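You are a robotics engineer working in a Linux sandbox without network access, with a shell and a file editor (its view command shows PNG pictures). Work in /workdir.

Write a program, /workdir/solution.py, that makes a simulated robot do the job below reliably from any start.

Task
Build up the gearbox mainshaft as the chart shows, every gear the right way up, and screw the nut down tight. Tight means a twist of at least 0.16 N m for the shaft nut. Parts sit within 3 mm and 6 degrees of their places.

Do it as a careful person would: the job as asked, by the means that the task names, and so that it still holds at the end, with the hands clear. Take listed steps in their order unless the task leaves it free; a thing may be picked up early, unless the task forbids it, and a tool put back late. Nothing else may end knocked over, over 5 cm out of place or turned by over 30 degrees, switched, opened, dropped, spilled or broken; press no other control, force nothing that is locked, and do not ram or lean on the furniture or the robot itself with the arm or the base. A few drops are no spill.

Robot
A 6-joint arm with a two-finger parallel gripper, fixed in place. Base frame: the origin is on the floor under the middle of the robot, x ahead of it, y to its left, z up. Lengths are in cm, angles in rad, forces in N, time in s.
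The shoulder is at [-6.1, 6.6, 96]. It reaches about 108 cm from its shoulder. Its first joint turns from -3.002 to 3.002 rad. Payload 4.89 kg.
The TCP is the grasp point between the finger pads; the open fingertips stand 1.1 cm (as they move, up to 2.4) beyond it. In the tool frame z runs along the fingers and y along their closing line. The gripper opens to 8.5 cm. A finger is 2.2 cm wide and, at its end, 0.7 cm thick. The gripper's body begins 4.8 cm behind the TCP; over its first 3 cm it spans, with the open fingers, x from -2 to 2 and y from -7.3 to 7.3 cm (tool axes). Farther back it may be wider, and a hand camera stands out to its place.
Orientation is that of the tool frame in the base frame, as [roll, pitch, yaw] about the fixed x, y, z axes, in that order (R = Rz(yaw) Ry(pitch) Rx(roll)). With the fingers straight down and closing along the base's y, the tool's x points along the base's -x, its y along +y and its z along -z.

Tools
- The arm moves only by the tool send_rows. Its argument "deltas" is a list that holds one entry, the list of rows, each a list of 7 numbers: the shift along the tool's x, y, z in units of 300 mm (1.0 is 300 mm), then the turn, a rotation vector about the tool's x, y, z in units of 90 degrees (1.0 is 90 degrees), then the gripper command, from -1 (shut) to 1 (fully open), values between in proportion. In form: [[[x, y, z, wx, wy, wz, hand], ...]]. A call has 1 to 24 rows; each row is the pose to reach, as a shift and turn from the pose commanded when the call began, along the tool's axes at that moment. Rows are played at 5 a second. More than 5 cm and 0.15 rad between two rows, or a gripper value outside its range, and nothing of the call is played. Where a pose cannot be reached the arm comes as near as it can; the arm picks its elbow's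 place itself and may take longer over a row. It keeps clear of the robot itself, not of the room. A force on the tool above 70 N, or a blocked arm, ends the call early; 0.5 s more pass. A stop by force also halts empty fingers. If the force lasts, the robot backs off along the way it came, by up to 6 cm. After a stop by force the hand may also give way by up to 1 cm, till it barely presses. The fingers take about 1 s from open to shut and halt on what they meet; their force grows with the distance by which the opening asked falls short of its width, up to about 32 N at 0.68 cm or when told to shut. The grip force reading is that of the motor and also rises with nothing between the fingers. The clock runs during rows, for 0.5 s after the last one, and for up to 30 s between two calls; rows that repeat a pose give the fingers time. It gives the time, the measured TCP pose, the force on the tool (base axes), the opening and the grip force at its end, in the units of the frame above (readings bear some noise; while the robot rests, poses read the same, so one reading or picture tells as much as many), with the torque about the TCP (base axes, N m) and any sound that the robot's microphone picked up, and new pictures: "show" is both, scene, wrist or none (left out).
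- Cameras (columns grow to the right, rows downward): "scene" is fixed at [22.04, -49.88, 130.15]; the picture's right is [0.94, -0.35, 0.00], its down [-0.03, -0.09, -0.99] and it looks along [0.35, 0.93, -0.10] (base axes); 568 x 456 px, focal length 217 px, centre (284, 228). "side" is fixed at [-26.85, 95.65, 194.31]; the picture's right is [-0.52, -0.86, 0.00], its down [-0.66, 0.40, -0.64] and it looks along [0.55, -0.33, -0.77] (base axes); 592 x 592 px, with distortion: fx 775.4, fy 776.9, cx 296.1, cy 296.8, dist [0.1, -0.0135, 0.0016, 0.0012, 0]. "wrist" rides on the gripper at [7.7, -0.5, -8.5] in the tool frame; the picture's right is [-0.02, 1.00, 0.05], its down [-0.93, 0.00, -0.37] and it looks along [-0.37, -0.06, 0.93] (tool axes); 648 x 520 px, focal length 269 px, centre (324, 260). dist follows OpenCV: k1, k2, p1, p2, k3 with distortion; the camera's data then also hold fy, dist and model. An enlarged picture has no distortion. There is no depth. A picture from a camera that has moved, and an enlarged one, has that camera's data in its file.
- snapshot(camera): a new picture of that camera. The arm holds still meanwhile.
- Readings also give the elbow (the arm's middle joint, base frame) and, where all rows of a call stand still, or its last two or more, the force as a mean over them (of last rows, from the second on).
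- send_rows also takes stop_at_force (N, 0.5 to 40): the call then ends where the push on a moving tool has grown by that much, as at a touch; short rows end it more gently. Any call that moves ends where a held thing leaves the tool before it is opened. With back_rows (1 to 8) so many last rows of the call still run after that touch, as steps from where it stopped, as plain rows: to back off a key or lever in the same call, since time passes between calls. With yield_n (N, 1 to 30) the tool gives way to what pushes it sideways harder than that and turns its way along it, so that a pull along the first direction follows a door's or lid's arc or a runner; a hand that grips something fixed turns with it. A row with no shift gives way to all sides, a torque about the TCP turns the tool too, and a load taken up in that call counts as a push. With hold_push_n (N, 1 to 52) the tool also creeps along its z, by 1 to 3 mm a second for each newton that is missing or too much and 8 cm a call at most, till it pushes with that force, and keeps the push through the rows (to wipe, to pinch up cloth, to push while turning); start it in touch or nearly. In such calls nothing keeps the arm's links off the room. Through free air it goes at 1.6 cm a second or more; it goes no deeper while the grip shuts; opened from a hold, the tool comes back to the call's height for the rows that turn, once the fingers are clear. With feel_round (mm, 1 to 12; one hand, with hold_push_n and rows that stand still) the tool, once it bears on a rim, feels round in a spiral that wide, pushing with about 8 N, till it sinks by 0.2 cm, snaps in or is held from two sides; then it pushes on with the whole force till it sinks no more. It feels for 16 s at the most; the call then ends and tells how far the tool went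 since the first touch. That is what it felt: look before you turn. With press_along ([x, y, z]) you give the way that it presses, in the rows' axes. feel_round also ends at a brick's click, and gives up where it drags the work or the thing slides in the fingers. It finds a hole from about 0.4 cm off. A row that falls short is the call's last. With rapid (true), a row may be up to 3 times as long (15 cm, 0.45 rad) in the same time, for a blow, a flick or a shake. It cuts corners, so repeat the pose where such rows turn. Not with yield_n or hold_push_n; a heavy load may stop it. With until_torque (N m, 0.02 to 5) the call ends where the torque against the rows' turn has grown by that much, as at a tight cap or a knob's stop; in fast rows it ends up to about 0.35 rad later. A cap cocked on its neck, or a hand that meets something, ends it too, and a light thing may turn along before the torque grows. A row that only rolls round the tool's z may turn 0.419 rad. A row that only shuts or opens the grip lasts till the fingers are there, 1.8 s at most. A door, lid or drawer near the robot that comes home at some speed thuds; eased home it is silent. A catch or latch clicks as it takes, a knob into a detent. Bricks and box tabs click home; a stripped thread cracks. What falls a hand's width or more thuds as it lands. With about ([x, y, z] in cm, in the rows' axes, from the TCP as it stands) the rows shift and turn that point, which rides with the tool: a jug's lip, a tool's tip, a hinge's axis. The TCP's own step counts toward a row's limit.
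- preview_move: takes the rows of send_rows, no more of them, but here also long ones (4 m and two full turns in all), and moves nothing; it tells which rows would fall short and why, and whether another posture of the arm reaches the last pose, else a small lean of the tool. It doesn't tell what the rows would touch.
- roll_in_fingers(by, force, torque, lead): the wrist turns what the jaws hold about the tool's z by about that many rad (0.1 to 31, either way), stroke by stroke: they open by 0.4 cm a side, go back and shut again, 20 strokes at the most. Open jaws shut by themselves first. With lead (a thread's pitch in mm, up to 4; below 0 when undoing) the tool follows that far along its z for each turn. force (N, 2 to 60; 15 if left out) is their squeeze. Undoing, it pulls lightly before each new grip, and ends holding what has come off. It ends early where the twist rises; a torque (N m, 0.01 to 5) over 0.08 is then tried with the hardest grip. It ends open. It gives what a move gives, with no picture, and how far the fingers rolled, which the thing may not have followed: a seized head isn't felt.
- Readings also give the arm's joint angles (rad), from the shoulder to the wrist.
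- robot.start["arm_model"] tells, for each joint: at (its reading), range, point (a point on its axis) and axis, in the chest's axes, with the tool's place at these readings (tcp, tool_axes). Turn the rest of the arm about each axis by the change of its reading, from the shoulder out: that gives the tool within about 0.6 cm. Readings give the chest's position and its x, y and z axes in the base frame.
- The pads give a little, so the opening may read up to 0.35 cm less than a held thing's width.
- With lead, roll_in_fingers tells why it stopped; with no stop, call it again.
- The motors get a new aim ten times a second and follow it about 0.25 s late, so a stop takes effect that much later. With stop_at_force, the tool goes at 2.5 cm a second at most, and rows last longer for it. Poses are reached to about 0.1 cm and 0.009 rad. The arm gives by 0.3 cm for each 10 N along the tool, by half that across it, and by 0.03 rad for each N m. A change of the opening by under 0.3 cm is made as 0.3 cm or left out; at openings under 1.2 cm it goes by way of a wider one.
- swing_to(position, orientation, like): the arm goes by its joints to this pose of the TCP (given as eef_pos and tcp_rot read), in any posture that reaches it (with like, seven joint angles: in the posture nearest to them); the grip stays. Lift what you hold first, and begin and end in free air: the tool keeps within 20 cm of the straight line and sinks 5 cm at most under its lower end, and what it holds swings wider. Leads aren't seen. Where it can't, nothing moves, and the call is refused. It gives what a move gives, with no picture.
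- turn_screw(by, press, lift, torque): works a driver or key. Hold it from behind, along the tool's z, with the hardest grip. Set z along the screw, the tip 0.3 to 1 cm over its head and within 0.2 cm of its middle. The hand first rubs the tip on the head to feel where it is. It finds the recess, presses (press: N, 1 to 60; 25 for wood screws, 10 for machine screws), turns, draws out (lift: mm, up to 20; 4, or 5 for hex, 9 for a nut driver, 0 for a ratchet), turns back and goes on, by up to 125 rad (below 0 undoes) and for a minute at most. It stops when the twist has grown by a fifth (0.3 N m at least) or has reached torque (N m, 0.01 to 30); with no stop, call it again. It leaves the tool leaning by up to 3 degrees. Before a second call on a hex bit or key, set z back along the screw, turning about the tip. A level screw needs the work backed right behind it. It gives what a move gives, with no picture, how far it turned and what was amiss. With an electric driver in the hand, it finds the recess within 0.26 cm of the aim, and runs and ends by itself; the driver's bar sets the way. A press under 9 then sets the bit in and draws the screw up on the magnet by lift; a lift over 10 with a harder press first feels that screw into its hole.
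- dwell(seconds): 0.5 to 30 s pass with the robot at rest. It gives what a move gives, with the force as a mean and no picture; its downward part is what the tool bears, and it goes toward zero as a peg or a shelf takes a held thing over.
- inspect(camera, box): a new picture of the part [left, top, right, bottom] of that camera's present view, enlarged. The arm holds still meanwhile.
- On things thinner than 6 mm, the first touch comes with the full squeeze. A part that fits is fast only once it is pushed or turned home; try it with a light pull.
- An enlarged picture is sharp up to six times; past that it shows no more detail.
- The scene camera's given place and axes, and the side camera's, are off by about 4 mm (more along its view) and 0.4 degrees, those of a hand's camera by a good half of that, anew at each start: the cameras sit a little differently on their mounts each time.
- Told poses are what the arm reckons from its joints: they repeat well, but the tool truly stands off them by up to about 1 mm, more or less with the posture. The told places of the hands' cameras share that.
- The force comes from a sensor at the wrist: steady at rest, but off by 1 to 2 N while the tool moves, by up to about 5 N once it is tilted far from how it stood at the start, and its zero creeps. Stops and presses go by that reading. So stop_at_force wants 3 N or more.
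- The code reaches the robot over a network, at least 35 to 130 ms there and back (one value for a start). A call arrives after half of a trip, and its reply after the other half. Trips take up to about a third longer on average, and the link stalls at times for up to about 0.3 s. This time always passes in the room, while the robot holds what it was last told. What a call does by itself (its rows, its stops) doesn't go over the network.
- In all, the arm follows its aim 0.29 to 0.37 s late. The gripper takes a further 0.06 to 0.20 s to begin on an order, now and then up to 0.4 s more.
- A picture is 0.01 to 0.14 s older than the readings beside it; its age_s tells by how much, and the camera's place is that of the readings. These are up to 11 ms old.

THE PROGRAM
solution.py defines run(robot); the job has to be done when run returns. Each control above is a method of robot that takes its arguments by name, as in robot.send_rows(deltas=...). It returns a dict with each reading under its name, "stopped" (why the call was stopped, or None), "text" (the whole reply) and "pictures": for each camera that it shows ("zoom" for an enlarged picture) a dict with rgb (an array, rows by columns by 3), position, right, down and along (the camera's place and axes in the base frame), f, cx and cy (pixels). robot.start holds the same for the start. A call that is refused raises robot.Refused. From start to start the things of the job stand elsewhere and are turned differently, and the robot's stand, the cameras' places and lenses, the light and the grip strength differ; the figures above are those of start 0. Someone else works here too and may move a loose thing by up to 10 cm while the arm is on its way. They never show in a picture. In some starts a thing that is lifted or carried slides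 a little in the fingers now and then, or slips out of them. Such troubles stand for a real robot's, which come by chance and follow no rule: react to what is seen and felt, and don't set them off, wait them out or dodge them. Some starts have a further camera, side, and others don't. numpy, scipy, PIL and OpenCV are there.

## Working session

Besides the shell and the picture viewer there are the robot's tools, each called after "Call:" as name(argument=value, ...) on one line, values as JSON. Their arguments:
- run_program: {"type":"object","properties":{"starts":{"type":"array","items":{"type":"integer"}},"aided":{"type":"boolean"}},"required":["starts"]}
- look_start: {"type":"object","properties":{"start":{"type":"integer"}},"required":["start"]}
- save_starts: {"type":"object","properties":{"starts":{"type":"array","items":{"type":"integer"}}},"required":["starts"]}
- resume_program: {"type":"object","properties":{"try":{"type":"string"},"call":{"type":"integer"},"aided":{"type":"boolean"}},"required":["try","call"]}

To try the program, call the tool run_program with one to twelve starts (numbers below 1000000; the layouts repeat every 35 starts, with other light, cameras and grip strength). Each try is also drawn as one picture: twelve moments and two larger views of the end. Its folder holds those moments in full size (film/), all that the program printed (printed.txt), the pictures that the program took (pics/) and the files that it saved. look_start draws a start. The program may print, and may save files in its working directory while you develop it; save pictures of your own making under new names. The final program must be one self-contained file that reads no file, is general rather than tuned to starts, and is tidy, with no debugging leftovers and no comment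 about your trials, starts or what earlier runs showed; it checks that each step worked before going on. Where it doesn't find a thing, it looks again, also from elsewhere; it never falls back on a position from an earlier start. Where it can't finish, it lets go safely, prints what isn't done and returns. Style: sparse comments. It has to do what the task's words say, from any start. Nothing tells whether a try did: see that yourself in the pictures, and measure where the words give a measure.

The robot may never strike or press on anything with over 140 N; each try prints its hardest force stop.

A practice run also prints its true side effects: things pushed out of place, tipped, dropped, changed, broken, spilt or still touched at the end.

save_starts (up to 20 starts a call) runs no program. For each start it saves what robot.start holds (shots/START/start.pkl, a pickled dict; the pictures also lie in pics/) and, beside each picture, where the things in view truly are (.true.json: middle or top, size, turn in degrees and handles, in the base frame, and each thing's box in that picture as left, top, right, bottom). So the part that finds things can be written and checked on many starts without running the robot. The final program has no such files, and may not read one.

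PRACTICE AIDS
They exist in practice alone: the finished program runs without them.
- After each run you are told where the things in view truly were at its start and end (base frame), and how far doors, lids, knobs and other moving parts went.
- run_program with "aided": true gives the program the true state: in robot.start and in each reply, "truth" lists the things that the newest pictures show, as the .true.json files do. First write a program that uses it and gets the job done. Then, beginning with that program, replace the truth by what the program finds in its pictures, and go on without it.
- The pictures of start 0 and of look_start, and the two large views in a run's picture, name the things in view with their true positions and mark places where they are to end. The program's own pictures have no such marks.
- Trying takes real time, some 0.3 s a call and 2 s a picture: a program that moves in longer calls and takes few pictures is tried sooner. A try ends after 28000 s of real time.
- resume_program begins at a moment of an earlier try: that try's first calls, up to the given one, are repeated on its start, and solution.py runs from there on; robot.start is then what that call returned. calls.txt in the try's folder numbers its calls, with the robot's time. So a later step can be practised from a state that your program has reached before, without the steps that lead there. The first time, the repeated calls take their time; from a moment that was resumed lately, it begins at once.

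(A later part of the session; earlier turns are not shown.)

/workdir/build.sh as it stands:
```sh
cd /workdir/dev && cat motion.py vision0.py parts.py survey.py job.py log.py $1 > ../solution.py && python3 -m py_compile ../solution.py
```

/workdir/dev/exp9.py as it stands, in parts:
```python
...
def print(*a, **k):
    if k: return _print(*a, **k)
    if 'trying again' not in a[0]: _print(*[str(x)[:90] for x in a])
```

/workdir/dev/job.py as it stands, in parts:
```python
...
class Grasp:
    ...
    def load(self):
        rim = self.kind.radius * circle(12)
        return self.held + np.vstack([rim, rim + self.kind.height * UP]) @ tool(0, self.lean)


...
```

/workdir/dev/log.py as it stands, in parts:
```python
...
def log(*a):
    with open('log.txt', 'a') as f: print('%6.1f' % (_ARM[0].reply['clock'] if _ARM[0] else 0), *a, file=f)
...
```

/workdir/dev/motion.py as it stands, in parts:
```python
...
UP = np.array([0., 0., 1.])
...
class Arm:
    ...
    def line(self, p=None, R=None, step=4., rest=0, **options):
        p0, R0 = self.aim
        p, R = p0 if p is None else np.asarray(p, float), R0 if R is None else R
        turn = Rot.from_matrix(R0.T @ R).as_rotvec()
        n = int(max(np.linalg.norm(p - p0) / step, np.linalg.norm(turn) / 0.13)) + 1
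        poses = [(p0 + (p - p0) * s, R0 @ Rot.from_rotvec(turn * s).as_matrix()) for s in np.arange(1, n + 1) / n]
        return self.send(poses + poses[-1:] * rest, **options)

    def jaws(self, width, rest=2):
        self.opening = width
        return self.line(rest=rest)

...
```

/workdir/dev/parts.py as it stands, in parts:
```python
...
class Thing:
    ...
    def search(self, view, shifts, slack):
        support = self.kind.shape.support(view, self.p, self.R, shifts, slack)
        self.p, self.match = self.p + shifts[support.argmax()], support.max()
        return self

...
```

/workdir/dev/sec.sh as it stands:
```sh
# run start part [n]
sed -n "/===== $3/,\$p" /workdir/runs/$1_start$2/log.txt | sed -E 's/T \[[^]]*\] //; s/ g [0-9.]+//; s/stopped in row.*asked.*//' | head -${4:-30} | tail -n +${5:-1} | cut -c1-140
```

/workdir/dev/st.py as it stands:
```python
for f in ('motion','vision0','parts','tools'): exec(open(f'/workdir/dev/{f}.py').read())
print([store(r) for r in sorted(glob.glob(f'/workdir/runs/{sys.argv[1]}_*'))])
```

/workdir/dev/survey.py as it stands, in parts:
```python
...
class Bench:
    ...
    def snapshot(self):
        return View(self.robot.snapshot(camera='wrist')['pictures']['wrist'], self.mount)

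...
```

Call:
run_program(starts=[69,64,73,74,75,76,77,79,80,81])

```text
start 69: the program ran to its end; ended at 1297 s after 592 calls; force stops 0; side effects: none; picture: runs/023_start69/film.png
truly, at the start (base frame, cm): large bearing middle [26.8, 65.9, 74.4], turned -42.0 degrees; thrust washer middle [14.9, 85.3, 75.1], turned -58.0 degrees; gear bush middle [12.2, 92.5, 75.4], turned -27.0 degrees; first gear middle [42.4, 74.2, 75.4], turned -18.0 degrees; baulk ring middle [52.4, 28.3, 74.1], turned 106.0 degrees; synchro hub middle [60.6, 45.1, 74.6], turned 59.0 degrees; baulk ring middle [40.7, 41.0, 74.1], turned 51.0 degrees; gear bush middle [26.3, 55.2, 75.4], turned 6.0 degrees; second gear middle [50.5, 52.7, 75.4], turned -50.0 degrees; thrust washer middle [20.5, 88.7, 75.1], turned -57.0 degrees; third gear middle [34.4, 86.7, 74.8], turned -23.0 degrees; wide spacer middle [80.2, 59.6, 74.5], turned -7.0 degrees; fourth gear middle [64.1, 57.2, 74.8], turned -164.0 degrees; blue shim middle [28.5, 94.9, 75.1], turned -42.0 degrees; small bearing middle [43.1, 47.5, 74.3], turned 34.0 degrees; narrow spacer middle [26.0, 77.7, 74.2], turned -57.0 degrees
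truly, at the end (base frame, cm): large bearing middle [44.9, 61.4, 78.8], turned -41.0 degrees; first gear middle [44.9, 61.5, 81.6], turned -20.0 degrees; synchro hub middle [44.9, 61.4, 83.9], turned 92.0 degrees; second gear middle [44.9, 61.4, 86.2], turned -126.0 degrees; third gear middle [44.9, 61.4, 89.4], turned 3.0 degrees; wide spacer middle [44.9, 61.4, 91.3], turned 9.0 degrees; fourth gear middle [44.9, 61.4, 93.2], turned 179.0 degrees; blue shim middle [44.9, 61.4, 94.5], turned -43.0 degrees; small bearing middle [44.9, 61.4, 95.3], turned 41.0 degrees; narrow spacer middle [45.0, 61.4, 96.4], turned -77.0 degrees; fifth gear middle [44.9, 61.4, 98.0], turned -60.0 degrees; lock washer middle [44.9, 61.4, 99.3], turned -40.0 degrees; shaft nut middle [44.9, 61.4, 100.3], turned -163.0 degrees
thrust washer: it is not in the fingers; trying again
fourth gear: it is not in the fingers; trying again
The mainshaft is built up and its nut is tight.

start 64: the program ran to its end; ended at 1278 s after 575 calls; force stops 0; side effects: none; picture: runs/023_start64/film.png
truly, at the start (base frame, cm): large bearing middle [48.3, 46.2, 75.0], turned 42.0 degrees; thrust washer middle [-7.9, 73.3, 75.7], turned -25.0 degrees; gear bush middle [1.2, 66.3, 76.0], turned -92.0 degrees; first gear middle [51.5, 70.5, 76.0], turned -40.0 degrees; baulk ring middle [38.6, 48.9, 74.7], turned -65.0 degrees; synchro hub middle [68.5, 43.7, 75.2], turned 155.0 degrees; baulk ring middle [29.8, 74.1, 74.7], turned 128.0 degrees; gear bush middle [13.1, 71.6, 76.0], turned -60.0 degrees; second gear middle [41.1, 60.2, 76.0], turned -103.0 degrees; thrust washer middle [-4.5, 79.8, 75.7], turned -36.0 degrees; third gear middle [57.5, 55.5, 75.4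], turned -10.0 degrees; wide spacer middle [32.1, 40.8, 75.1], turned -128.0 degrees; fourth gear middle [6.8, 62.5, 75.4], turned -89.0 degrees; blue shim middle [0.1, 86.1, 75.7], turned -32.0 degrees; small bearing middle [-9.3, 89.5, 74.9], turned 159.0 degrees; narrow spacer middle [38.3, 38.3, 74.8], turned -26.0 degrees
truly, at the end (base frame, cm): large bearing middle [28.7, 62.9, 79.4], turned 46.0 degrees; thrust washer middle [28.7, 63.0, 88.7], turned -29.0 degrees; gear bush middle [28.7, 62.9, 86.8], turned -159.0 degrees; first gear middle [28.7, 62.9, 82.2], turned -52.0 degrees; baulk ring middle [28.7, 62.9, 85.5], turned -36.0 degrees; synchro hub middle [28.6, 62.9, 84.5], turned 151.0 degrees; baulk ring middle [28.6, 63.0, 83.5], turned -9.0 degrees; gear bush middle [28.6, 63.0, 82.2], turned -120.0 degrees; second gear middle [28.7, 63.0, 86.8], turned -172.0 degrees; third gear middle [28.7, 62.9, 90.0], turned 7.0 degrees; wide spacer middle [28.6, 62.9, 91.9], turned -110.0 degrees; fourth gear middle [28.7, 62.9, 93.8], turned -107.0 degrees; blue shim middle [28.7, 62.9, 95.1], turned -56.0 degrees; small bearing middle [28.7, 62.9, 95.9], turned 127.0 degrees; fifth gear middle [28.6, 62.9, 98.6], turned 99.0 degrees; lock washer middle [28.7, 62.9, 99.9], turned -23.0 degrees
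gear bush: it is not in the fingers; trying again
synchro hub: it is not in the fingers; trying again
The mainshaft is built up and its nut is tight.

start 73: the program ran to its end; ended at 1310 s after 595 calls; force stops 0; side effects: none; picture: runs/023_start73/film.png
truly, at the start (base frame, cm): large bearing middle [13.5, 69.4, 74.4], turned -44.0 degrees; thrust washer middle [5.3, 82.7, 75.1], turned -47.0 degrees; gear bush middle [56.2, 46.1, 75.4], turned 117.0 degrees; first gear middle [25.3, 61.4, 75.4], turned 178.0 degrees; baulk ring middle [35.2, 78.3, 74.1], turned -147.0 degrees; synchro hub middle [47.9, 31.2, 74.6], turned -18.0 degrees; baulk ring middle [52.2, 38.4, 74.1], turned 75.0 degrees; gear bush middle [28.6, 88.7, 75.4], turned -152.0 degrees; second gear middle [44.0, 50.3, 75.4], turned 177.0 degrees; thrust washer middle [11.7, 88.5, 75.1], turned -50.0 degrees; third gear middle [21.9, 75.3, 74.8], turned -23.0 degrees; wide spacer middle [62.5, 57.2, 74.5], turned -4.0 degrees; fourth gear middle [50.6, 57.7, 74.8], turned -30.0 degrees; blue shim middle [18.8, 94.3, 75.1], turned -66.0 degrees; small bearing middle [34.7, 42.4, 74.3], turned 51.0 degrees; narrow spacer middle [55.0, 21.0, 74.2], turned 1.0 degrees
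truly, at the end (base frame, cm): large bearing middle [37.9, 63.1, 78.8], turned -58.0 degrees; thrust washer middle [38.0, 63.1, 88.1], turned -43.0 degrees; gear bush middle [37.9, 63.1, 81.6], turned 135.0 degrees; first gear middle [38.0, 63.1, 81.6], turned -166.0 degrees; baulk ring middle [37.9, 63.1, 82.8], turned -78.0 degrees; synchro hub middle [38.0, 63.1, 83.9], turned 20.0 degrees; gear bush middle [38.0, 63.1, 86.2], turned -139.0 degrees; second gear middle [38.0, 63.1, 86.2], turned 161.0 degrees; thrust washer middle [38.0, 63.1, 79.7], turned -41.0 degrees; third gear middle [37.9, 63.1, 89.4], turned -32.0 degrees; wide spacer middle [38.0, 63.1, 91.3], turned 12.0 degrees; fourth gear middle [37.9, 63.1, 93.2], turned -75.0 degrees; blue shim middle [37.9, 63.1, 94.5], turned -88.0 degrees; small bearing middle [38.0, 63.1, 95.3], turned 62.0 degrees; fifth gear middle [38.0, 63.1, 98.0], turned -155.0 degrees; lock washer middle [37.9, 63.1, 99.3], turned -31.0 degrees
first gear: it is not in the fingers; trying again
first gear: it is not in the fingers; trying again
The mainshaft is built up and its nut is tight.

start 74: the program ran to its end; ended at 1277 s after 597 calls; force stops 0; side effects: none; picture: runs/023_start74/film.png
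truly, at the start (base frame, cm): large bearing middle [62.0, 44.3, 75.4], turned 38.0 degrees; thrust washer middle [12.3, 81.7, 76.1], turned -44.0 degrees; gear bush middle [59.8, 65.0, 76.4], turned 24.0 degrees; first gear middle [46.3, 46.3, 76.4], turned -107.0 degrees; baulk ring middle [71.3, 25.4, 75.1], turned -67.0 degrees; synchro hub middle [57.4, 31.4, 75.6], turned 167.0 degrees; baulk ring middle [4.3, 86.0, 75.1], turned -153.0 degrees; gear bush middle [20.2, 97.4, 76.4], turned -109.0 degrees; second gear middle [76.3, 49.5, 76.4], turned 152.0 degrees; thrust washer middle [17.4, 87.2, 76.1], turned -43.0 degrees; third gear middle [36.7, 74.4, 75.8], turned -39.0 degrees; wide spacer middle [72.9, 64.6, 75.5], turned -172.0 degrees; fourth gear middle [25.4, 74.3, 75.8], turned 93.0 degrees; blue shim middle [22.1, 91.9, 76.1], turned -44.0 degrees; small bearing middle [35.5, 59.9, 75.3], turned -24.0 degrees; narrow spacer middle [78.6, 42.8, 75.2], turned -5.0 degrees
truly, at the end (base frame, cm): large bearing middle [45.2, 63.4, 79.8], turned 44.0 degrees; first gear middle [45.2, 63.3, 82.6], turned -95.0 degrees; synchro hub middle [45.2, 63.3, 84.9], turned -149.0 degrees; second gear middle [45.2, 63.3, 87.2], turned -157.0 degrees; third gear middle [45.2, 63.3, 90.4], turned 36.0 degrees; wide spacer middle [45.2, 63.4, 92.3], turned 168.0 degrees; fourth gear middle [45.2, 63.3, 94.2], turned 62.0 degrees; blue shim middle [45.2, 63.3, 95.5], turned -47.0 degrees; small bearing middle [45.2, 63.3, 96.3], turned -21.0 degrees; narrow spacer middle [45.2, 63.3, 97.4], turned 23.0 degrees; fifth gear middle [45.2, 63.4, 99.0], turned 178.0 degrees; lock washer middle [45.2, 63.3, 100.3], turned -36.0 degrees; shaft nut middle [45.2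, 63.3, 101.3], turned 138.0 degrees
wide spacer: it is not in the fingers; trying again
blue shim: it is not where it lay; trying again
The mainshaft is built up and its nut is tight.

start 75: the program ran to its end; ended at 1207 s after 525 calls; force stops 0; side effects: none; picture: runs/023_start75/film.png
truly, at the start (base frame, cm): large bearing middle [55.6, 18.2, 74.6], turned 135.0 degrees; thrust washer middle [16.9, 83.7, 75.3], turned -51.0 degrees; gear bush middle [21.5, 98.4, 75.6], turned -79.0 degrees; first gear middle [39.5, 74.7, 75.6], turned 92.0 degrees; baulk ring middle [66.8, 42.2, 74.3], turned -99.0 degrees; synchro hub middle [64.1, 50.9, 74.8], turned -20.0 degrees; baulk ring middle [40.6, 52.4, 74.3], turned 49.0 degrees; gear bush middle [50.0, 45.2, 75.6], turned -174.0 degrees; second gear middle [70.8, 60.0, 75.6], turned -75.0 degrees; thrust washer middle [23.8, 88.8, 75.3], turned -57.0 degrees; third gear middle [59.1, 37.6, 75.0], turned -46.0 degrees; wide spacer middle [61.1, 57.9, 74.7], turned 31.0 degrees; fourth gear middle [28.3, 73.0, 75.0], turned 145.0 degrees; blue shim middle [28.6, 92.2, 75.3], turned -71.0 degrees; small bearing middle [42.1, 40.7, 74.5], turned -43.0 degrees; narrow spacer middle [36.3, 89.3, 74.4], turned -75.0 degrees
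truly, at the end (base frame, cm): large bearing middle [46.4, 60.0, 79.0], turned 175.0 degrees; thrust washer middle [46.4, 60.0, 88.3], turned -38.0 degrees; gear bush middle [46.4, 60.0, 86.4], turned -121.0 degrees; first gear middle [46.3, 60.0, 81.8], turned 81.0 degrees; baulk ring middle [46.4, 60.0, 85.1], turned -58.0 degrees; synchro hub middle [46.4, 60.0, 84.1], turned -6.0 degrees; baulk ring middle [46.3, 60.0, 83.1], turned 57.0 degrees; gear bush middle [46.4, 60.0, 81.8], turned -161.0 degrees; second gear middle [46.4, 60.0, 86.4], turned -64.0 degrees; thrust washer middle [46.4, 60.0, 79.9], turned -53.0 degrees; third gear middle [46.4, 60.0, 89.6], turned -24.0 degrees; wide spacer middle [46.4, 60.0, 91.5], turned 18.0 degrees; fourth gear middle [46.4, 60.0, 93.4], turned 127.0 degrees; blue shim middle [46.4, 60.0, 94.7], turned -85.0 degrees; small bearing middle [46.4, 59.9, 95.5], turned -32.0 degrees; narrow spacer middle [46.4, 60.0, 96.6], turned -64.0 degrees
The mainshaft is built up and its nut is tight.

start 76: the program ran to its end; ended at 1207 s after 535 calls; force stops 0; side effects: none; picture: runs/023_start76/film.png
truly, at the start (base frame, cm): large bearing middle [55.1, 36.3, 75.0], turned -79.0 degrees; thrust washer middle [49.8, 65.1, 75.7], turned -81.0 degrees; gear bush middle [55.5, 79.2, 76.0], turned -14.0 degrees; first gear middle [68.4, 45.6, 76.0], turned -28.0 degrees; baulk ring middle [69.9, 20.4, 74.7], turned -99.0 degrees; synchro hub middle [79.5, 31.3, 75.2], turned 91.0 degrees; baulk ring middle [55.9, 58.8, 74.7], turned -158.0 degrees; gear bush middle [75.3, 6.5, 76.0], turned 128.0 degrees; second gear middle [81.7, 3.4, 76.0], turned -23.0 degrees; thrust washer middle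 [57.9, 66.9, 75.7], turned -87.0 degrees; third gear middle [57.7, 8.2, 75.4], turned -78.0 degrees; wide spacer middle [63.4, -0.7, 75.1], turned 28.0 degrees; fourth gear middle [50.8, 74.3, 75.4], turned 2.0 degrees; blue shim middle [65.1, 67.5, 75.7], turned -81.0 degrees; small bearing middle [68.9, 55.7, 74.9], turned -64.0 degrees; narrow spacer middle [61.9, -11.9, 74.8], turned 87.0 degrees
truly, at the end (base frame, cm): large bearing middle [66.3, 30.7, 79.4], turned -86.0 degrees; thrust washer middle [66.4, 30.7, 88.7], turned -76.0 degrees; gear bush middle [66.3, 30.7, 86.8], turned -47.0 degrees; first gear middle [66.4, 30.7, 82.2], turned -38.0 degrees; baulk ring middle [66.3, 30.7, 83.5], turned -174.0 degrees; synchro hub middle [66.3, 30.7, 84.5], turned 23.0 degrees; baulk ring middle [66.3, 30.8, 85.5], turned 179.0 degrees; gear bush middle [66.3, 30.7, 82.2], turned 164.0 degrees; second gear middle [66.3, 30.7, 86.8], turned 0.0 degrees; thrust washer middle [66.3, 30.7, 80.3], turned -87.0 degrees; third gear middle [66.3, 30.7, 90.0], turned -56.0 degrees; wide spacer middle [66.3, 30.7, 91.9], turned 93.0 degrees; fourth gear middle [66.3, 30.7, 93.8], turned -33.0 degrees; blue shim middle [66.3, 30.7, 95.1], turned -98.0 degrees; small bearing middle [66.3, 30.7, 95.9], turned -59.0 degrees; narrow spacer middle [66.3, 30.8, 97.0], turned 128.0 degrees
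The mainshaft is built up and its nut is tight.

start 77: the program ran to its end; ended at 1301 s after 594 calls; force stops 0; side effects: none; picture: runs/023_start77/film.png
truly, at the start (base frame, cm): large bearing middle [49.4, 21.0, 74.5], turned 63.0 degrees; thrust washer middle [20.1, 78.9, 75.2], turned -61.0 degrees; gear bush middle [38.4, 37.7, 75.5], turned 12.0 degrees; first gear middle [51.1, 40.8, 75.5], turned -67.0 degrees; baulk ring middle [56.7, 4.4, 74.2], turned -71.0 degrees; synchro hub middle [76.0, 44.9, 74.7], turned -49.0 degrees; baulk ring middle [51.2, 64.2, 74.2], turned -114.0 degrees; gear bush middle [36.8, 94.2, 75.5], turned -41.0 degrees; second gear middle [38.1, 65.1, 75.5], turned -66.0 degrees; thrust washer middle [26.9, 83.0, 75.2], turned -64.0 degrees; third gear middle [58.0, 52.1, 74.9], turned 131.0 degrees; wide spacer middle [63.7, 32.3, 74.6], turned 83.0 degrees; fourth gear middle [28.7, 58.0, 74.9], turned -72.0 degrees; blue shim middle [32.2, 85.9, 75.2], turned -59.0 degrees; small bearing middle [42.8, 81.3, 74.4], turned 92.0 degrees; narrow spacer middle [35.9, 44.9, 74.3], turned 11.0 degrees
truly, at the end (base frame, cm): first gear middle [46.9, 52.2, 81.7], turned -57.0 degrees; synchro hub middle [46.9, 52.2, 84.0], turned -32.0 degrees; second gear middle [46.9, 52.2, 86.3], turned -92.0 degrees; third gear middle [46.9, 52.2, 89.5], turned -3.0 degrees; wide spacer middle [46.9, 52.2, 91.4], turned 136.0 degrees; fourth gear middle [46.9, 52.2, 93.3], turned -88.0 degrees; blue shim middle [46.9, 52.2, 94.6], turned -59.0 degrees; small bearing middle [46.9, 52.2, 95.4], turned 110.0 degrees; narrow spacer middle [46.9, 52.2, 96.5], turned 10.0 degrees; fifth gear middle [46.9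, 52.2, 98.1], turned 103.0 degrees; lock washer middle [46.9, 52.2, 99.4], turned -42.0 degrees; shaft nut middle [46.9, 52.2, 100.4], turned 70.0 degrees
thrust washer: it is not where it lay; trying again
wide spacer: it is not in the fingers; trying again
The mainshaft is built up and its nut is tight.

start 79: the program ran to its end; ended at 952 s after 588 calls; force stops 0; side effects: none; picture: runs/023_start79/film.png
truly, at the start (base frame, cm): large bearing middle [58.9, -10.4, 74.7], turned 83.0 degrees; thrust washer middle [38.0, 12.5, 75.4], turned -40.0 degrees; gear bush middle [98.4, -8.2, 75.7], turned -4.0 degrees; first gear middle [77.9, -17.4, 75.7], turned -179.0 degrees; baulk ring middle [66.8, 16.2, 74.4], turned 156.0 degrees; synchro hub middle [84.6, -5.5, 74.9], turned -21.0 degrees; baulk ring middle [86.3, -26.4, 74.4], turned 174.0 degrees; gear bush middle [53.0, -2.8, 75.7], turned -112.0 degrees; second gear middle [65.2, 5.5, 75.7], turned -83.0 degrees; thrust washer middle [42.8, 18.3, 75.4], turned -39.0 degrees; third gear middle [48.1, 10.2, 75.1], turned -25.0 degrees; wide spacer middle [88.4, -32.1, 74.8], turned 168.0 degrees; fourth gear middle [89.6, -18.8, 75.1], turned 154.0 degrees; blue shim middle [47.4, 24.3, 75.4], turned -40.0 degrees; small bearing middle [104.2, -24.3, 74.6], turned 146.0 degrees; narrow spacer middle [57.6, 19.7, 74.5], turned 13.0 degrees
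truly, at the end (base frame, cm): large bearing middle [58.9, -10.4, 74.7], turned 83.0 degrees; thrust washer middle [38.0, 12.5, 75.4], turned -40.0 degrees; gear bush middle [98.4, -8.2, 75.7], turned -4.0 degrees; first gear middle [77.9, -17.4, 75.7], turned -179.0 degrees; baulk ring middle [66.8, 16.2, 74.4], turned 156.0 degrees; synchro hub middle [84.6, -5.5, 74.9], turned -21.0 degrees; baulk ring middle [86.3, -26.4, 74.4], turned 174.0 degrees; gear bush middle [53.0, -2.8, 75.7], turned -112.0 degrees; second gear middle [65.2, 5.5, 75.7], turned -83.0 degrees; thrust washer middle [42.8, 18.3, 75.4], turned -39.0 degrees; third gear middle [48.1, 10.2, 75.1], turned -25.0 degrees; wide spacer middle [88.4, -32.1, 74.8], turned 168.0 degrees; fourth gear middle [89.6, -18.8, 75.1], turned 154.0 degrees; blue shim middle [47.4, 24.3, 75.4], turned -40.0 degrees; small bearing middle [104.2, -24.3, 74.6], turned 146.0 degrees; narrow spacer middle [57.6, 19.7, 74.5], turned 13.0 degrees
Stopped at the large bearing: row 12 steps farther than a row can; nothing moved. Not done: large bearing, thrust washer, gear bush, first gear, baulk ring, synchro hub, baulk ring, gear bush, second gear, thrust washer, third gear, wide spacer, fourth gear, blue shim, small bearing, narrow spacer, fifth gear, lock washer, shaft nut.

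start 80: the program ran to its end; ended at 1420 s after 683 calls; force stops 0; side effects: none; picture: runs/023_start80/film.png
truly, at the start (base frame, cm): large bearing middle [55.5, 55.5, 74.6], turned 63.0 degrees; thrust washer middle [12.9, 80.9, 75.3], turned -58.0 degrees; gear bush middle [13.4, 94.4, 75.6], turned 120.0 degrees; first gear middle [63.2, 46.4, 75.5], turned 147.0 degrees; baulk ring middle [69.6, 37.0, 74.3], turned -62.0 degrees; synchro hub middle [22.8, 56.2, 74.8], turned 134.0 degrees; baulk ring middle [35.0, 35.5, 74.3], turned 35.0 degrees; gear bush middle [47.7, 61.4, 75.6], turned 105.0 degrees; second gear middle [52.1, 33.0, 75.5], turned -152.0 degrees; thrust washer middle [18.6, 84.7, 75.3], turned -58.0 degrees; third gear middle [22.8, 73.9, 75.0], turned -59.0 degrees; wide spacer middle [29.3, 52.0, 74.7], turned 155.0 degrees; fourth gear middle [30.6, 63.1, 75.0], turned -86.0 degrees; blue shim middle [23.3, 86.9, 75.3], turned -61.0 degrees; small bearing middle [37.3, 80.8, 74.5], turned 173.0 degrees; narrow spacer middle [40.2, 68.7, 74.4], turned 153.0 degrees
truly, at the end (base frame, cm): large bearing middle [41.3, 55.1, 79.0], turned 14.0 degrees; thrust washer middle [12.9, 80.9, 75.3], turned -58.0 degrees; gear bush middle [13.4, 94.4, 75.6], turned 120.0 degrees; first gear middle [41.3, 55.1, 81.7], turned 92.0 degrees; baulk ring middle [74.1, 31.3, 74.3], turned -43.0 degrees; synchro hub middle [22.6, 54.8, 74.8], turned 133.0 degrees; baulk ring middle [35.0, 35.5, 74.3], turned 35.0 degrees; gear bush middle [41.3, 55.1, 81.8], turned -13.0 degrees; second gear middle [52.1, 33.0, 75.5], turned -152.0 degrees; thrust washer middle [41.3, 55.1, 79.9], turned -58.0 degrees; third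 gear middle [22.8, 73.9, 75.0], turned -59.0 degrees; wide spacer middle [29.3, 52.0, 74.7], turned 155.0 degrees; fourth gear middle [34.4, 63.3, 75.0], turned -94.0 degrees; blue shim middle [23.3, 86.9, 75.3], turned -61.0 degrees; small bearing middle [37.3, 80.8, 74.5], turned 173.0 degrees; narrow spacer middle [40.2, 68.7, 74.4], turned 153.0 degrees
first gear: it is not in the fingers; trying again
first gear: it is not in the fingers; trying again
Stopped at the first gear: it could not be fitted. Not done: first gear, baulk ring, synchro hub, baulk ring, gear bush, second gear, thrust washer, third gear, wide spacer, fourth gear, blue shim, small bearing, narrow spacer, fifth gear, lock washer, shaft nut.

start 81: the program ran to its end; ended at 1215 s after 559 calls; force stops 0; side effects: none; picture: runs/023_start81/film.png
truly, at the start (base frame, cm): large bearing middle [43.1, 55.2, 75.4], turned 134.0 degrees; thrust washer middle [21.9, 79.6, 76.1], turned -49.0 degrees; gear bush middle [52.4, 45.0, 76.4], turned 53.0 degrees; first gear middle [39.0, 70.7, 76.4], turned -42.0 degrees; baulk ring middle [65.8, 63.3, 75.1], turned -126.0 degrees; synchro hub middle [44.2, 82.3, 75.6], turned -52.0 degrees; baulk ring middle [23.3, 96.6, 75.1], turned 44.0 degrees; gear bush middle [71.1, 55.6, 76.4], turned -65.0 degrees; second gear middle [32.0, 61.2, 76.4], turned -63.0 degrees; thrust washer middle [27.5, 84.1, 76.1], turned -44.0 degrees; third gear middle [29.5, 72.0, 75.8], turned 66.0 degrees; wide spacer middle [48.6, 37.1, 75.5], turned 167.0 degrees; fourth gear middle [79.4, 37.2, 75.8], turned -126.0 degrees; blue shim middle [33.5, 89.6, 76.1], turned -51.0 degrees; small bearing middle [60.5, 31.7, 75.3], turned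 -105.0 degrees; narrow spacer middle [44.1, 40.8, 75.2], turned -70.0 degrees
truly, at the end (base frame, cm): large bearing middle [52.9, 58.3, 79.8], turned 128.0 degrees; thrust washer middle [53.0, 58.4, 89.1], turned -49.0 degrees; gear bush middle [53.0, 58.4, 82.6], turned 61.0 degrees; first gear middle [53.0, 58.4, 82.6], turned -52.0 degrees; baulk ring middle [53.0, 58.3, 83.9], turned -179.0 degrees; synchro hub middle [52.9, 58.3, 84.9], turned -33.0 degrees; baulk ring middle [52.9, 58.3, 85.9], turned 21.0 degrees; gear bush middle [52.9, 58.3, 87.2], turned -55.0 degrees; second gear middle [52.9, 58.3, 87.2], turned -77.0 degrees; thrust washer middle [53.0, 58.4, 80.7], turned -55.0 degrees; third gear middle [53.0, 58.3, 90.4], turned 48.0 degrees; wide spacer middle [52.9, 58.3, 92.3], turned -158.0 degrees; fourth gear middle [52.9, 58.3, 94.2], turned -103.0 degrees; blue shim middle [53.0, 58.4, 95.5], turned -73.0 degrees; small bearing middle [53.0, 58.4, 96.3], turned -91.0 degrees; narrow spacer middle [53.0, 58.4, 97.4], turned -61.0 degrees
first gear: it is not in the fingers; trying again
The mainshaft is built up and its nut is tight.
```

```bash
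cd /workdir && python3 dev/st.py 023; python3 dev/drops.py 023; for s in 73 80 81; do echo == $s; sh dev/sec.sh 023 $s 'first gear' 400 | sed '/baulk ring 8/,$d' | grep -E "grasp|down \[|shut|lifted|TRAVEL|LOST|lost|size_up|in hand" | head -24 | cut -c1-130; done
```

```text
[63, 66, 64, 71, 55, 58, 67, 94, 113, 59]
64 [19 parts 1 drops] geabus6.2 ls. | synhub9.3 !..s. | shanut26.9 rrr.
69 [19 parts 2 drops] thrwas14.2 !..sgLs. | fougea18.4 !..s. | shanut26.9 rrr.
73 [19 parts 0 drops] firgea6.2 lsls. | blushi20.6 gLs. | shanut26.9 gLsrrr.
74 [19 parts 0 drops] widspa16.8 ls. | blushi20.6 gms. | shanut26.9 gLsrrr.
75 [19 parts 0 drops] baurin10.8 .. | shanut26.9 rrr.
76 [19 parts 0 drops] shanut26.9 gLsrrr.
77 [19 parts 0 drops] baurin10.8 gLs. | thrwas14.2 gms. | widspa16.8 ls. | shanut26.9 gLsrrr.
79 [0 parts 0 drops] 
80 [4 parts 2 drops] firgea6.2 !..sFs2Fs2Fs2Fs2Fs3Fs2Fs2Fs2Fs2Fs2!..sFs2Fs2FsFs2Fs2Fs2Fs2..#
81 [19 parts 1 drops] firgea6.2 !..s. | shanut26.9 rrr.
== 73
 258.4   grasp lean 44 low 2.55 turn 0 free 3.74 world 44 roll 0 direct
 265.0    down [ 0.17 -0.01 -0.12] | F [-0.7 -1.   0. ] w 5.72
 266.7    shut | F [-1.  -1.   0.3] w 5.32
 266.7    LOST | F [-1.  -1.   0.3] w 5.32
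 270.5    lost at [25.41 61.61 73.47] now 
 290.4 size_up [25.3  61.28 73.63] first gear [25.31 61.37 73.46] tilt 0 m 0.88 e 2.87
 290.4   grasp lean 44 low 2.55 turn 23 free 2.80 world 44 roll -0 direct
 300.3    down [ 0.08  0.02 -0.  ] | F [-0.4 -0.2 -0.4] w 5.72
 302.0    shut | F [-0.3  0.1 -0.4] w 3.52
 302.0    LOST | F [-0.3  0.1 -0.4] w 3.52
 305.9    lost at [25.28 61.6  73.53] now 
 321.9 size_up [25.33 55.8  73.63] first gear [25.36 55.84 73.51] tilt 0 m 0.87 e 2.78
 321.9   grasp lean 44 low 2.55 turn 21 free 2.55 world 44 roll 0 direct
 331.1    down [ 0.03  0.05 -0.04] | F [-0.4 -1.3  0.5] w 5.72
 332.9    shut | F [-1.1 -2.1  3.1] w 4.44
 334.4    lifted | F [-0.9 -1.4 -6.3] w 4.44
 339.3   in hand [ 0.02  0.   -0.04] tilt 0.1 m 0.82  
 349.9   in hand [-0.01  0.01 -0.04] tilt 0.0 m 0.63  
== 80
 275.6   grasp lean 44 low 2.55 turn 0 free 3.24 world 44 roll 0 direct
 283.2    down [0.24 0.1  0.11] | F [-3.4  2.1  0.9] w 5.73
 285.1    shut | F [-3.   0.9  1.4] w 4.49
 286.6    lifted | F [-3.2  1.9 -5.7] w 4.49
 288.3    TRAVEL STOPPED | F [-3.6  1.9  1.7] w 3.52 heard: thud stopped in row 5: the held thing left the tool; the commanded pos
 290.0    LOST | F [-3.4  1.8  1.7] w 3.52
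 293.8    lost at [62.22 49.06 86.92] now 
 321.8 size_up [67.6  35.16 73.79] first gear^ [67.98 35.24 73.77] tilt 0 m 0.85 e 2.62
 321.8   grasp lean 0 low 2.62 turn 0 free 8.06 world 0 roll 0 direct
 330.0    down [ 0.02  0.01 -0.07] | F [-0.1 -0.3 -0.1] w 5.8
 331.9    shut | F [-0.2 -0.  -0. ] w 4.6
 333.4    lifted | F [ 0.6  0.  -7. ] w 4.6
 333.4   grasp lean 46 low 2.55 turn 90 free 0.61 world 49 roll 26 direct
 342.3   in hand [0.13 0.03 0.06] tilt -2.7 m 0.73  SLID
 363.9 size_up [19.17 65.02 73.79] first gear [20.16 65.71 77.2 ] tilt 62 m 0.10 e -0.82
 381.2 size_up [25.13 61.78 73.79] first gear^ [25.   61.88 74.03] tilt 9 m 0.77 e 2.17
 381.2   grasp lean 0 low 2.62 turn 168 free 1.69 world 9 roll 6 direct
 394.8    down [-0.05  0.03 -0.03] | F [ 0.6 -0.2 -0.8] w 5.84
 396.7    shut | F [ 0.4  0.2 -0.3] w 4.55
 398.8    lifted | F [ 0.7 -0.1 -7.5] w 4.55
 398.8   in hand [-0.02 -0.02  0.05] tilt 1.3 m 0.73  
 398.8   grasp lean 46 low 2.55 turn 90 free 0.61 world 49 roll 26 direct
 406.0   in hand [-0.01  0.05  0.04] tilt 0.2 m 0.72  
 427.7 size_up [19.17 65.02 73.79] first gear [18.83 62.86 78.78] tilt 88 m 0.20 e -0.40
== 81
 255.7   grasp lean 44 low 2.55 turn 28 free 1.79 world 44 roll 0 direct
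 263.2    down [ 0.21  0.02 -0.04] | F [3.8 1.5 1.8] w 5.74
 264.8    shut | F [3.5 1.1 3. ] w 4.43
 266.3    lifted | F [ 3.8  1.6 -5.3] w 4.43
 268.4    TRAVEL STOPPED | F [3.7 1.3 1.2] w 3.53 heard: thud stopped in row 8: the held thing left the tool; the commanded pose i
 269.8    LOST | F [3.8 1.6 1.4] w 3.53
 273.6    lost at [46.01 68.35 99.49] now 
 299.2 size_up [46.8  67.44 74.64] first gear [46.81 67.45 74.59] tilt 0 m 0.88 e 2.85
 299.2   grasp lean 44 low 2.55 turn 0 free 1.78 world 44 roll 0 direct
 308.2    down [-0.03  0.06  0.01] | F [3.1 1.5 1.2] w 5.74
 310.1    shut | F [2.7 1.2 3.6] w 4.5
 311.6    lifted | F [ 2.4  1.4 -5.8] w 4.5
 315.8   in hand [ 0.01  0.   -0.09] tilt -0.2 m 0.85  
 325.3   in hand [0.01 0.01 0.02] tilt -0.1 m 0.73  
```

```bash
cd /workdir && head -50 runs/023_start79/log.txt | cut -c1-130; tail -32 runs/023_start79/log.txt | cut -c1-170
```

```text
  37.4 fit_shaft 0.63
  37.4 find_chart [77.71 14.31 73.97] rel [16.31  6.97] angle 0
  37.4 measure_shaft True [72.427, -2.616, 73.972] [0.6494, 0.7604, 0.0] [-0.04561, -0.28483, 0.26862, -0.00335, 0.00283, -0.00153
  50.0 note third gear [ 89.67 -18.83  73.98] tilt 0 m 0.57 e 1.15
  50.0 note shaft nut [ 87.83 -36.77  73.98] tilt 0 m 0.87 e 1.22
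  50.0 note wide spacer [ 88.47 -32.13  73.97] tilt 0 m 0.79 e 1.48
  52.8 note small bearing [104.26 -24.35  73.98] tilt 0 m 0.77 e 2.24
  55.1 note baulk ring [ 86.44 -26.39  73.97] tilt 0 m 0.78 e 1.27
  55.1 note lock washer [ 97.29 -26.75  75.18] tilt 0 m 0.77 e 1.28
  62.0 note gear bush [98.41 -8.15 73.97] tilt 0 m 0.80 e 1.60
  67.2 note first gear [ 77.94 -17.35  73.97] tilt 0 m 0.78 e 2.30
  67.2 note synchro hub [84.65 -5.44 73.98] tilt 0 m 0.74 e 2.01
  72.3 note fifth gear [76.06  7.05 73.98] tilt 0 m 0.82 e 2.49
  78.8 note third gear [48.13 10.19 73.97] tilt 0 m 0.88 e 2.80
  78.8 note second gear [65.28  5.47 73.97] tilt 0 m 0.79 e 2.27
  78.8 note gear bush [53.12 -2.8  73.97] tilt 0 m 0.76 e 1.48
  78.8 note baulk ring [66.92 16.22 73.96] tilt 0 m 0.82 e 1.36
  78.8 note large bearing [ 59.03 -10.41  73.97] tilt 0 m 0.71 e 1.91
  78.8 note narrow spacer [57.62 19.75 73.97] tilt 0 m 0.71 e 1.14
  88.7 note thrust washer [38.03 12.5  75.16] tilt 1 m 0.83 e 1.46
  88.7 note thrust washer [42.9  18.29 75.18] tilt 1 m 0.81 e 1.40
  88.7 note blue shim [47.44 24.34 75.17] tilt 1 m 0.80 e 1.37
 129.9 size_up [76.64 12.88 73.97] fourth gear^ [76.41 13.12 78.7 ] tilt 67 m 0.12 e -0.40
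 138.6 size_up [80.45  7.36 73.97] fourth gear [78.58  4.58 79.67] tilt 90 m 0.10 e -0.69
 147.6 size_up [78.75  8.84 73.97] fourth gear^ [78.68 10.55 79.87] tilt 86 m 0.11 e -0.66
 163.7 size_up [75.35  6.13 73.97] fourth gear [75.78  4.71 77.69] tilt 88 m 0.08 e -0.48
 172.7 size_up [77.59  9.93 73.97] fourth gear^ [77.54 11.44 79.99] tilt 87 m 0.13 e -0.62
 181.6 size_up [63.69 -0.15 73.97] fourth gear [61.15 -0.13 79.66] tilt 82 m 0.10 e -0.47
 199.0 size_up [64.22 -4.08 73.97] fourth gear [62.76 -4.03 79.21] tilt 100 m 0.18 e -0.28
 207.6 size_up [ 68.44 -28.57  73.97] fourth gear^ [ 71.37 -27.4   76.53] tilt 79 m 0.26 e -0.35
 216.5 size_up [ 67.27 -23.81  73.97] fourth gear^ [ 68.52 -25.01  76.37] tilt 72 m 0.14 e -0.77
 236.3 size_up [77.86 14.1  73.97] fourth gear [75.09 14.44 79.88] tilt 93 m 0.02 e -0.26
 245.2 size_up [93.27  2.6  73.97] fourth gear^ [93.96  3.06 80.26] tilt 69 m 0.09 e -0.96
 254.6 size_up [79.19 15.95 73.97] fourth gear^ [76.42 13.55 79.04] tilt 72 m 0.10 e -0.44
 270.6 size_up [ 94.09 -27.94  73.97] fourth gear^ [ 94.32 -26.91  76.21] tilt 70 m 0.15 e -0.16
 279.3 size_up [102.8  -24.47  73.97] fourth gear^ [ 99.37 -23.37  78.59] tilt 61 m 0.13 e -0.40
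 317.0 size_up [48.29 10.45 73.97] fourth gear^ [47.83  9.41 79.22] tilt 68 m 0.13 e -0.42
 326.2 size_up [61.93  0.3  73.97] fourth gear^ [60.88  1.92 80.37] tilt 94 m 0.20 e -0.42
 345.4 size_up [94.97  3.49 73.97] fourth gear^ [96.57  2.6  77.4 ] tilt 72 m 0.06 e -0.50
 365.8 size_up [ 81.9  -39.79  73.97] fourth gear^ [ 83.   -37.18  76.5 ] tilt 79 m 0.24 e -0.41
 374.9 size_up [ 84.02 -37.78  73.97] fourth gear^ [ 82.91 -40.1   77.17] tilt 76 m 0.05 e -1.12
 383.7 size_up [ 80.98 -38.15  73.97] fourth gear^ [ 82.16 -36.4   76.49] tilt 78 m 0.17 e -0.66
 389.5 note thrust washer [38.06 13.05 73.99] tilt 3 m 0.77 e 0.87
 399.2 size_up [38.06 13.05 73.97] thrust washer [38.01 12.48 75.16] tilt 1 m 0.68 e 1.01
 399.2 note thrust washer [38.01 12.48 75.16] tilt 1 m 0.68 e 1.01
 410.2 size_up [32.72  2.21 73.97] fourth gear [32.51  2.36 76.87] tilt 99 m 0.09 e -0.44
 418.8 size_up [31.34 -1.67 73.97] fourth gear [32.31  0.9  77.26] tilt 69 m 0.03 e -0.89
 451.2 size_up [70.76 20.29 73.97] fourth gear [70.2  19.49 79.83] tilt 84 m 0.21 e -0.25
 460.1 size_up [67.74 19.66 73.97] fourth gear [67.91 20.45 78.5 ] tilt 82 m 0.17 e -0.33
 474.6 size_up [86.85  7.79 73.97] fourth gear^ [85.77  8.03 79.77] tilt 94 m 0.09 e -0.74
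    self.seek(names, self.shaft)
    ~~~~~~~~~^^^^^^^^^^^^^^^^^^^
  File "solution.py", line 1045, in seek
    self.rummage(view, centre, name, seat, tried)
    ~~~~~~~~~~~~^^^^^^^^^^^^^^^^^^^^^^^^^^^^^^^^^
  File "solution.py", line 1005, in rummage
    if self.size_up(name, spot, seat):
       ~~~~~~~~~~~~^^^^^^^^^^^^^^^^^^
  File "solution.py", line 982, in size_up
    first = self.look(spot, half + 3.5, 0.7)
  File "solution.py", line 819, in look
    if not any(self.sees(p, R, centre, radius, 1.3) and self.visit(p, R) for _, p, R in sorted(poses, key=lambda pose: pose[0])):
           ~~~^^^^^^^^^^^^^^^^^^^^^^^^^^^^^^^^^^^^^^^^^^^^^^^^^^^^^^^^^^^^^^^^^^^^^^^^^^^^^^^^^^^^^^^^^^^^^^^^^^^^^^^^^^^^^^^^^^
  File "solution.py", line 819, in <genexpr>
    if not any(self.sees(p, R, centre, radius, 1.3) and self.visit(p, R) for _, p, R in sorted(poses, key=lambda pose: pose[0])):
                                                        ~~~~~~~~~~^^^^^^
  File "solution.py", line 829, in visit
    return self.arm.travel(p, R, rest=2)
           ~~~~~~~~~~~~~~~^^^^^^^^^^^^^^
  File "solution.py", line 252, in travel
    if self.send(poses[1:-1] + [(p, R)] * rest):
       ~~~~~~~~~^^^^^^^^^^^^^^^^^^^^^^^^^^^^^^^
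  File "solution.py", line 184, in send
    reply = self.read(self.robot.send_rows(deltas=[np.array(rows).tolist()], **options))
                      ~~~~~~~~~~~~~~~~~~~~^^^^^^^^^^^^^^^^^^^^^^^^^^^^^^^^^^^^^^^^^^^^^
           ~~~~~~~~~~~~^^
Refused: row 12 steps farther than a row can; nothing moved
```

```bash
cd /workdir && cat > dev/slips.py <<'E'
import glob,re,sys
from collections import Counter
F={f.split('/')[-2]:f for f in sorted(glob.glob('/workdir/data/0*_start*/log.txt')+glob.glob('/workdir/runs/0*_start*/log.txt'))}
N=Counter();D=Counter();R={}
for k,f in sorted(F.items()):
    if k[:3] in ('018','019') or k[:3]<(sys.argv[1] if len(sys.argv)>1 else '0'): continue
    part=None; inj=False
    for l in open(f):
        m=re.search(r'===== ([a-z ]*) ',l)
        if m: part=m[1]; inj=False
        if 'INJECT' in l: inj=True
        if ' lifted' in l: N[part]+=1
        if 'left the tool' in l and not inj: D[part]+=1; R.setdefault(part,[]).append(k.replace('_start',':')+'r'+re.search(r'row (\d+)',l)[1]+('' if 'TRAVEL' in l else '*'))
for p in N: print('%-15s %3d %2d'%(p,N[p],D[p]),*R.get(p,[]))
E
python3 dev/slips.py
```

```text
large bearing    51  3 017:14r4* 017:14r4* 017:21r7
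thrust washer    91  8 012:7r4* 012:7r4* 013:18r4* 013:18r4* 017:14r4* 017:14r4* 020:72r5 023:69r6
gear bush        83  4 012:0r9* 017:14r4* 017:14r4* 020:65r5
first gear       80 10 017:14r4* 017:14r4* 017:14r10 017:14r4* 017:14r4* 017:14r9 023:80r5 023:80r4* 023:80r4* 023:81r8
baulk ring       85  6 012:0r16* 012:6r4* 012:7r5* 017:22r4* 017:22r4* 020:72r8
synchro hub      44  4 017:14r4* 017:14r4* 023:64r4* 023:64r4*
second gear      42  0
third gear       35  1 012:1r7*
wide spacer      34  0
fourth gear      35  4 017:21r4* 017:21r4* 023:69r4* 023:69r4*
blue shim        36  0
small bearing    44  1 020:64r12
narrow spacer    29  0
fifth gear       28  2 013:12r4* 013:12r4*
lock washer      26  0
shaft nut        39  0
None              1  0
```

```bash
cd /workdir && awk '$1>333 && $1<360' runs/023_start80/log.txt | cut -c1-230; awk '$2>340 && $2<360' runs/023_start80/calls.txt; python3 - <<'E'
import pickle
s=pickle.load(open('/workdir/shots/10/start.pkl','rb'))
print([j['range'] for j in s['arm_model']['joints']] if 'joints' in s['arm_model'] else s['arm_model'])
E
```

```text
 333.4    lifted | F [ 0.6  0.  -7. ] T [0.03, 0.02, -0.01] w 4.6 g 39.0
 333.4 ===== first gear 6.2
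 333.4   grasp lean 46 low 2.55 turn 90 free 0.61 world 49 roll 26 direct
 333.4   lay down at [19.17 65.02 73.79] True
 342.3   in hand [0.13 0.03 0.06] tilt -2.7 m 0.73  SLID
 348.8    STOP z 0.10 off [-0.07 -0.01] | F [-2.3  6.  -4.1] T [-0.27, -0.05, -0.53] w 4.6 g 39.2 stopped in row 11: the force on the tool changed by as much as was asked; the commanded pose now lies on the row's line, as far alon
 351.5    rocked | F [-1.5  5.9  3.6] T [-0.39, -0.32, -0.56] w 4.55 g 38.5
191 341.0 s send_rows
192 342.3 s send_rows
193 342.4 s inspect
194 344.2 s send_rows
195 348.8 s send_rows
196 351.5 s send_rows
197 354.2 s send_rows
198 356.1 s send_rows
{'at': [1.40778, 0.07226, 0.0, 1.39731, 1.46957, 1.56975, 1.40639], 'range': [[-2.96706, 2.96706], [-1.65806, 1.95477], [0.0, 0.0], [0.03491, 2.86234], [-1.15192, 4.76475], [-2.96706, 2.96706], [-3.05433, 3.05433]], 'point': [[6.0, 0.0, 0.0], [-7.62, 2.24, 0.0], [-7.62, 2.24, 0.0], [5.81, 3.14, 42.39], [12.14, 41.62, 46.35], [-0.4, 43.68, 46.35], [1.22, 53.55, 36.36]], 'axis': [[0.0, 0.0, 1.0], [-0.9867, 0.1623, 0.0], [0.0, 0.0, 0.0], [-0.9867, 0.1623, 0.0], [0.9867, -0.1623, 0.0], [-0.1623, -0.9867, -0.0001], [-0.0011, 0.0003, -1.0]], 'slides': [False, False, False, False, False, False, False], 'tcp': [1.2, 53.56, 22.15], 'tool_axes': [[-1.0, -0.0014, 0.0011], [-0.0014, 1.0, 0.0003], [-0.0011, 0.0003, -1.0]]}
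```

```bash
cd /workdir && cat > dev/exp10.py <<'E'

def run(robot):
    robot.start['pictures'] = robot.snapshot(camera='wrist')['pictures']; arm = Arm(robot); arm.opening = 3.6
    arm.line(rest=3); f0 = arm.force; back = -arm.R[:, 2] * [1, 1, 0]; back /= np.linalg.norm(back); A = np.array([back, np.cross(UP, back), UP]); p00 = arm.p
    def show(t):
        T = [x for x in robot.snapshot(camera='wrist')['truth'] if x['name'] == 'first gear']
        print(t, 'p', A @ (arm.p - p00), 'F', (A @ (arm.force - f0)).round(1), arm.width, T and (A @ (T[0]['centre'] - arm.p), T[0].get('tilt')))
    show('start')
    arm.line(arm.p - 5.8 * UP, step=2.); arm.line(arm.p - 1.5 * UP, step=0.1, stop_at_force=6); p0 = p00 = arm.p; show('touch')
    for dz in (0.15, 0.3, 0.45):
        arm.line(p0 - dz * UP, step=0.1, rest=3); show('press %.2f' % dz)
    for t in np.radians([70, 74, 78, 82, 86, 90]):
        g = lambda t: (4.55 * np.sin(t) + 1.8 * np.cos(t)) * UP + (1.8 * np.sin(t) - 4.55 * np.cos(t)) * back
        arm.line(p0 - dz * UP + g(t) - g(np.radians(66)), step=0.2, rest=3); show('rock %.0f' % np.degrees(t))
    arm.line(arm.aim[0] + 0.3 * UP, rest=3); show('eased')
    arm.jaws(5.8, 4); show('open')
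    arm.line(arm.aim[0] + 3 * back, step=1., rest=3); show('back')
E
sh build.sh exp10.py
```

```text
(no output)
```

Call:
resume_program(try="023_start80", call=194, aided=true)

```text
start 80: the program ran to its end; ended at 371 s after 30 calls; force stops 0; side effects: none; picture: runs/024_start80/film.png
truly, at the start (base frame, cm): large bearing middle [55.5, 55.5, 74.6], turned 63.0 degrees; thrust washer middle [12.9, 80.9, 75.3], turned -58.0 degrees; gear bush middle [13.4, 94.4, 75.6], turned 120.0 degrees; first gear middle [63.2, 46.4, 75.5], turned 147.0 degrees; baulk ring middle [69.6, 37.0, 74.3], turned -62.0 degrees; synchro hub middle [22.8, 56.2, 74.8], turned 134.0 degrees; baulk ring middle [35.0, 35.5, 74.3], turned 35.0 degrees; gear bush middle [47.7, 61.4, 75.6], turned 105.0 degrees; second gear middle [52.1, 33.0, 75.5], turned -152.0 degrees; thrust washer middle [18.6, 84.7, 75.3], turned -58.0 degrees; third gear middle [22.8, 73.9, 75.0], turned -59.0 degrees; wide spacer middle [29.3, 52.0, 74.7], turned 155.0 degrees; fourth gear middle [30.6, 63.1, 75.0], turned -86.0 degrees; blue shim middle [23.3, 86.9, 75.3], turned -61.0 degrees; small bearing middle [37.3, 80.8, 74.5], turned 173.0 degrees; narrow spacer middle [40.2, 68.7, 74.4], turned 153.0 degrees
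truly, at the end (base frame, cm): large bearing middle [41.3, 55.1, 79.0], turned 14.0 degrees; thrust washer middle [12.9, 80.9, 75.3], turned -58.0 degrees; gear bush middle [13.4, 94.4, 75.6], turned 120.0 degrees; first gear middle [18.7, 63.1, 78.4], turned 68.0 degrees; baulk ring middle [74.1, 31.3, 74.3], turned -43.0 degrees; synchro hub middle [22.8, 56.2, 74.8], turned 134.0 degrees; baulk ring middle [35.0, 35.5, 74.3], turned 35.0 degrees; gear bush middle [41.3, 55.2, 81.8], turned -14.0 degrees; second gear middle [52.1, 33.0, 75.5], turned -152.0 degrees; thrust washer middle [41.2, 55.1, 79.9], turned -51.0 degrees; third gear middle [22.8, 73.9, 75.0], turned -59.0 degrees; wide spacer middle [29.3, 52.0, 74.7], turned 155.0 degrees; fourth gear middle [30.6, 63.1, 75.0], turned -86.0 degrees; blue shim middle [23.3, 86.9, 75.3], turned -61.0 degrees; small bearing middle [37.3, 80.8, 74.5], turned 173.0 degrees; narrow spacer middle [40.2, 68.7, 74.4], turned 153.0 degrees
start p [0. 0. 0.] F [0. 0. 0.] 4.6 (array([-3.18, -0.  , -0.34]), 112)
touch p [0. 0. 0.] F [-0.9 -0.2  2.4] 4.6 (array([-3.18,  0.01, -0.28]), 112)
press 0.15 p [ 0.   -0.01 -0.01] F [-0.6  0.5  5.9] 4.6 (array([-3.19,  0.02, -0.27]), 112)
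press 0.30 p [ 0.03 -0.01 -0.01] F [-0.6  0.9 12.3] 4.6 (array([-3.17, -0.08, -0.27]), 111)
press 0.45 p [ 0.04 -0.02 -0.02] F [-0.9  1.6 15.3] 4.6 (array([-3.19, -0.07, -0.26]), 111)
rock 70 p [ 0.25 -0.08 -0.06] F [-2.1 -0.5 14.1] 4.6 (array([-3.17, -0.02, -0.22]), 109)
rock 74 p [ 0.6  -0.09 -0.11] F [-1.  -1.4 13.4] 4.55 (array([-3.21,  0.01, -0.07]), 105)
rock 78 p [ 0.95 -0.09 -0.18] F [-0.3 -2.9 13.1] 4.55 (array([-3.21, -0.07,  0.  ]), 101)
rock 82 p [ 1.27 -0.15 -0.26] F [ 0.3 -1.9 12.9] 4.55 (array([-3.3 , -0.03,  0.08]), 97)
rock 86 p [ 1.64 -0.1  -0.39] F [ 0.5 -3.  11.7] 4.55 (array([-3.26, -0.01,  0.21]), 92)
rock 90 p [ 1.91 -0.11 -0.46] F [-2.2 -2.6 11.6] 4.55 (array([-3.31, -0.02,  0.28]), 89)
eased p [ 1.9   0.01 -0.43] F [-0.6 -1.2  4.8] 4.55 (array([-3.25, -0.02,  0.25]), 90)
open p [ 1.91 -0.   -0.48] F [-0.2  0.2  6.4] 5.84 (array([-3.3 ,  0.63,  0.3 ]), 90)
back p [ 4.98  0.04 -0.48] F [-0.2 -0.1  6.6] 5.84 (array([-6.39,  1.98,  0.3 ]), 90)
```

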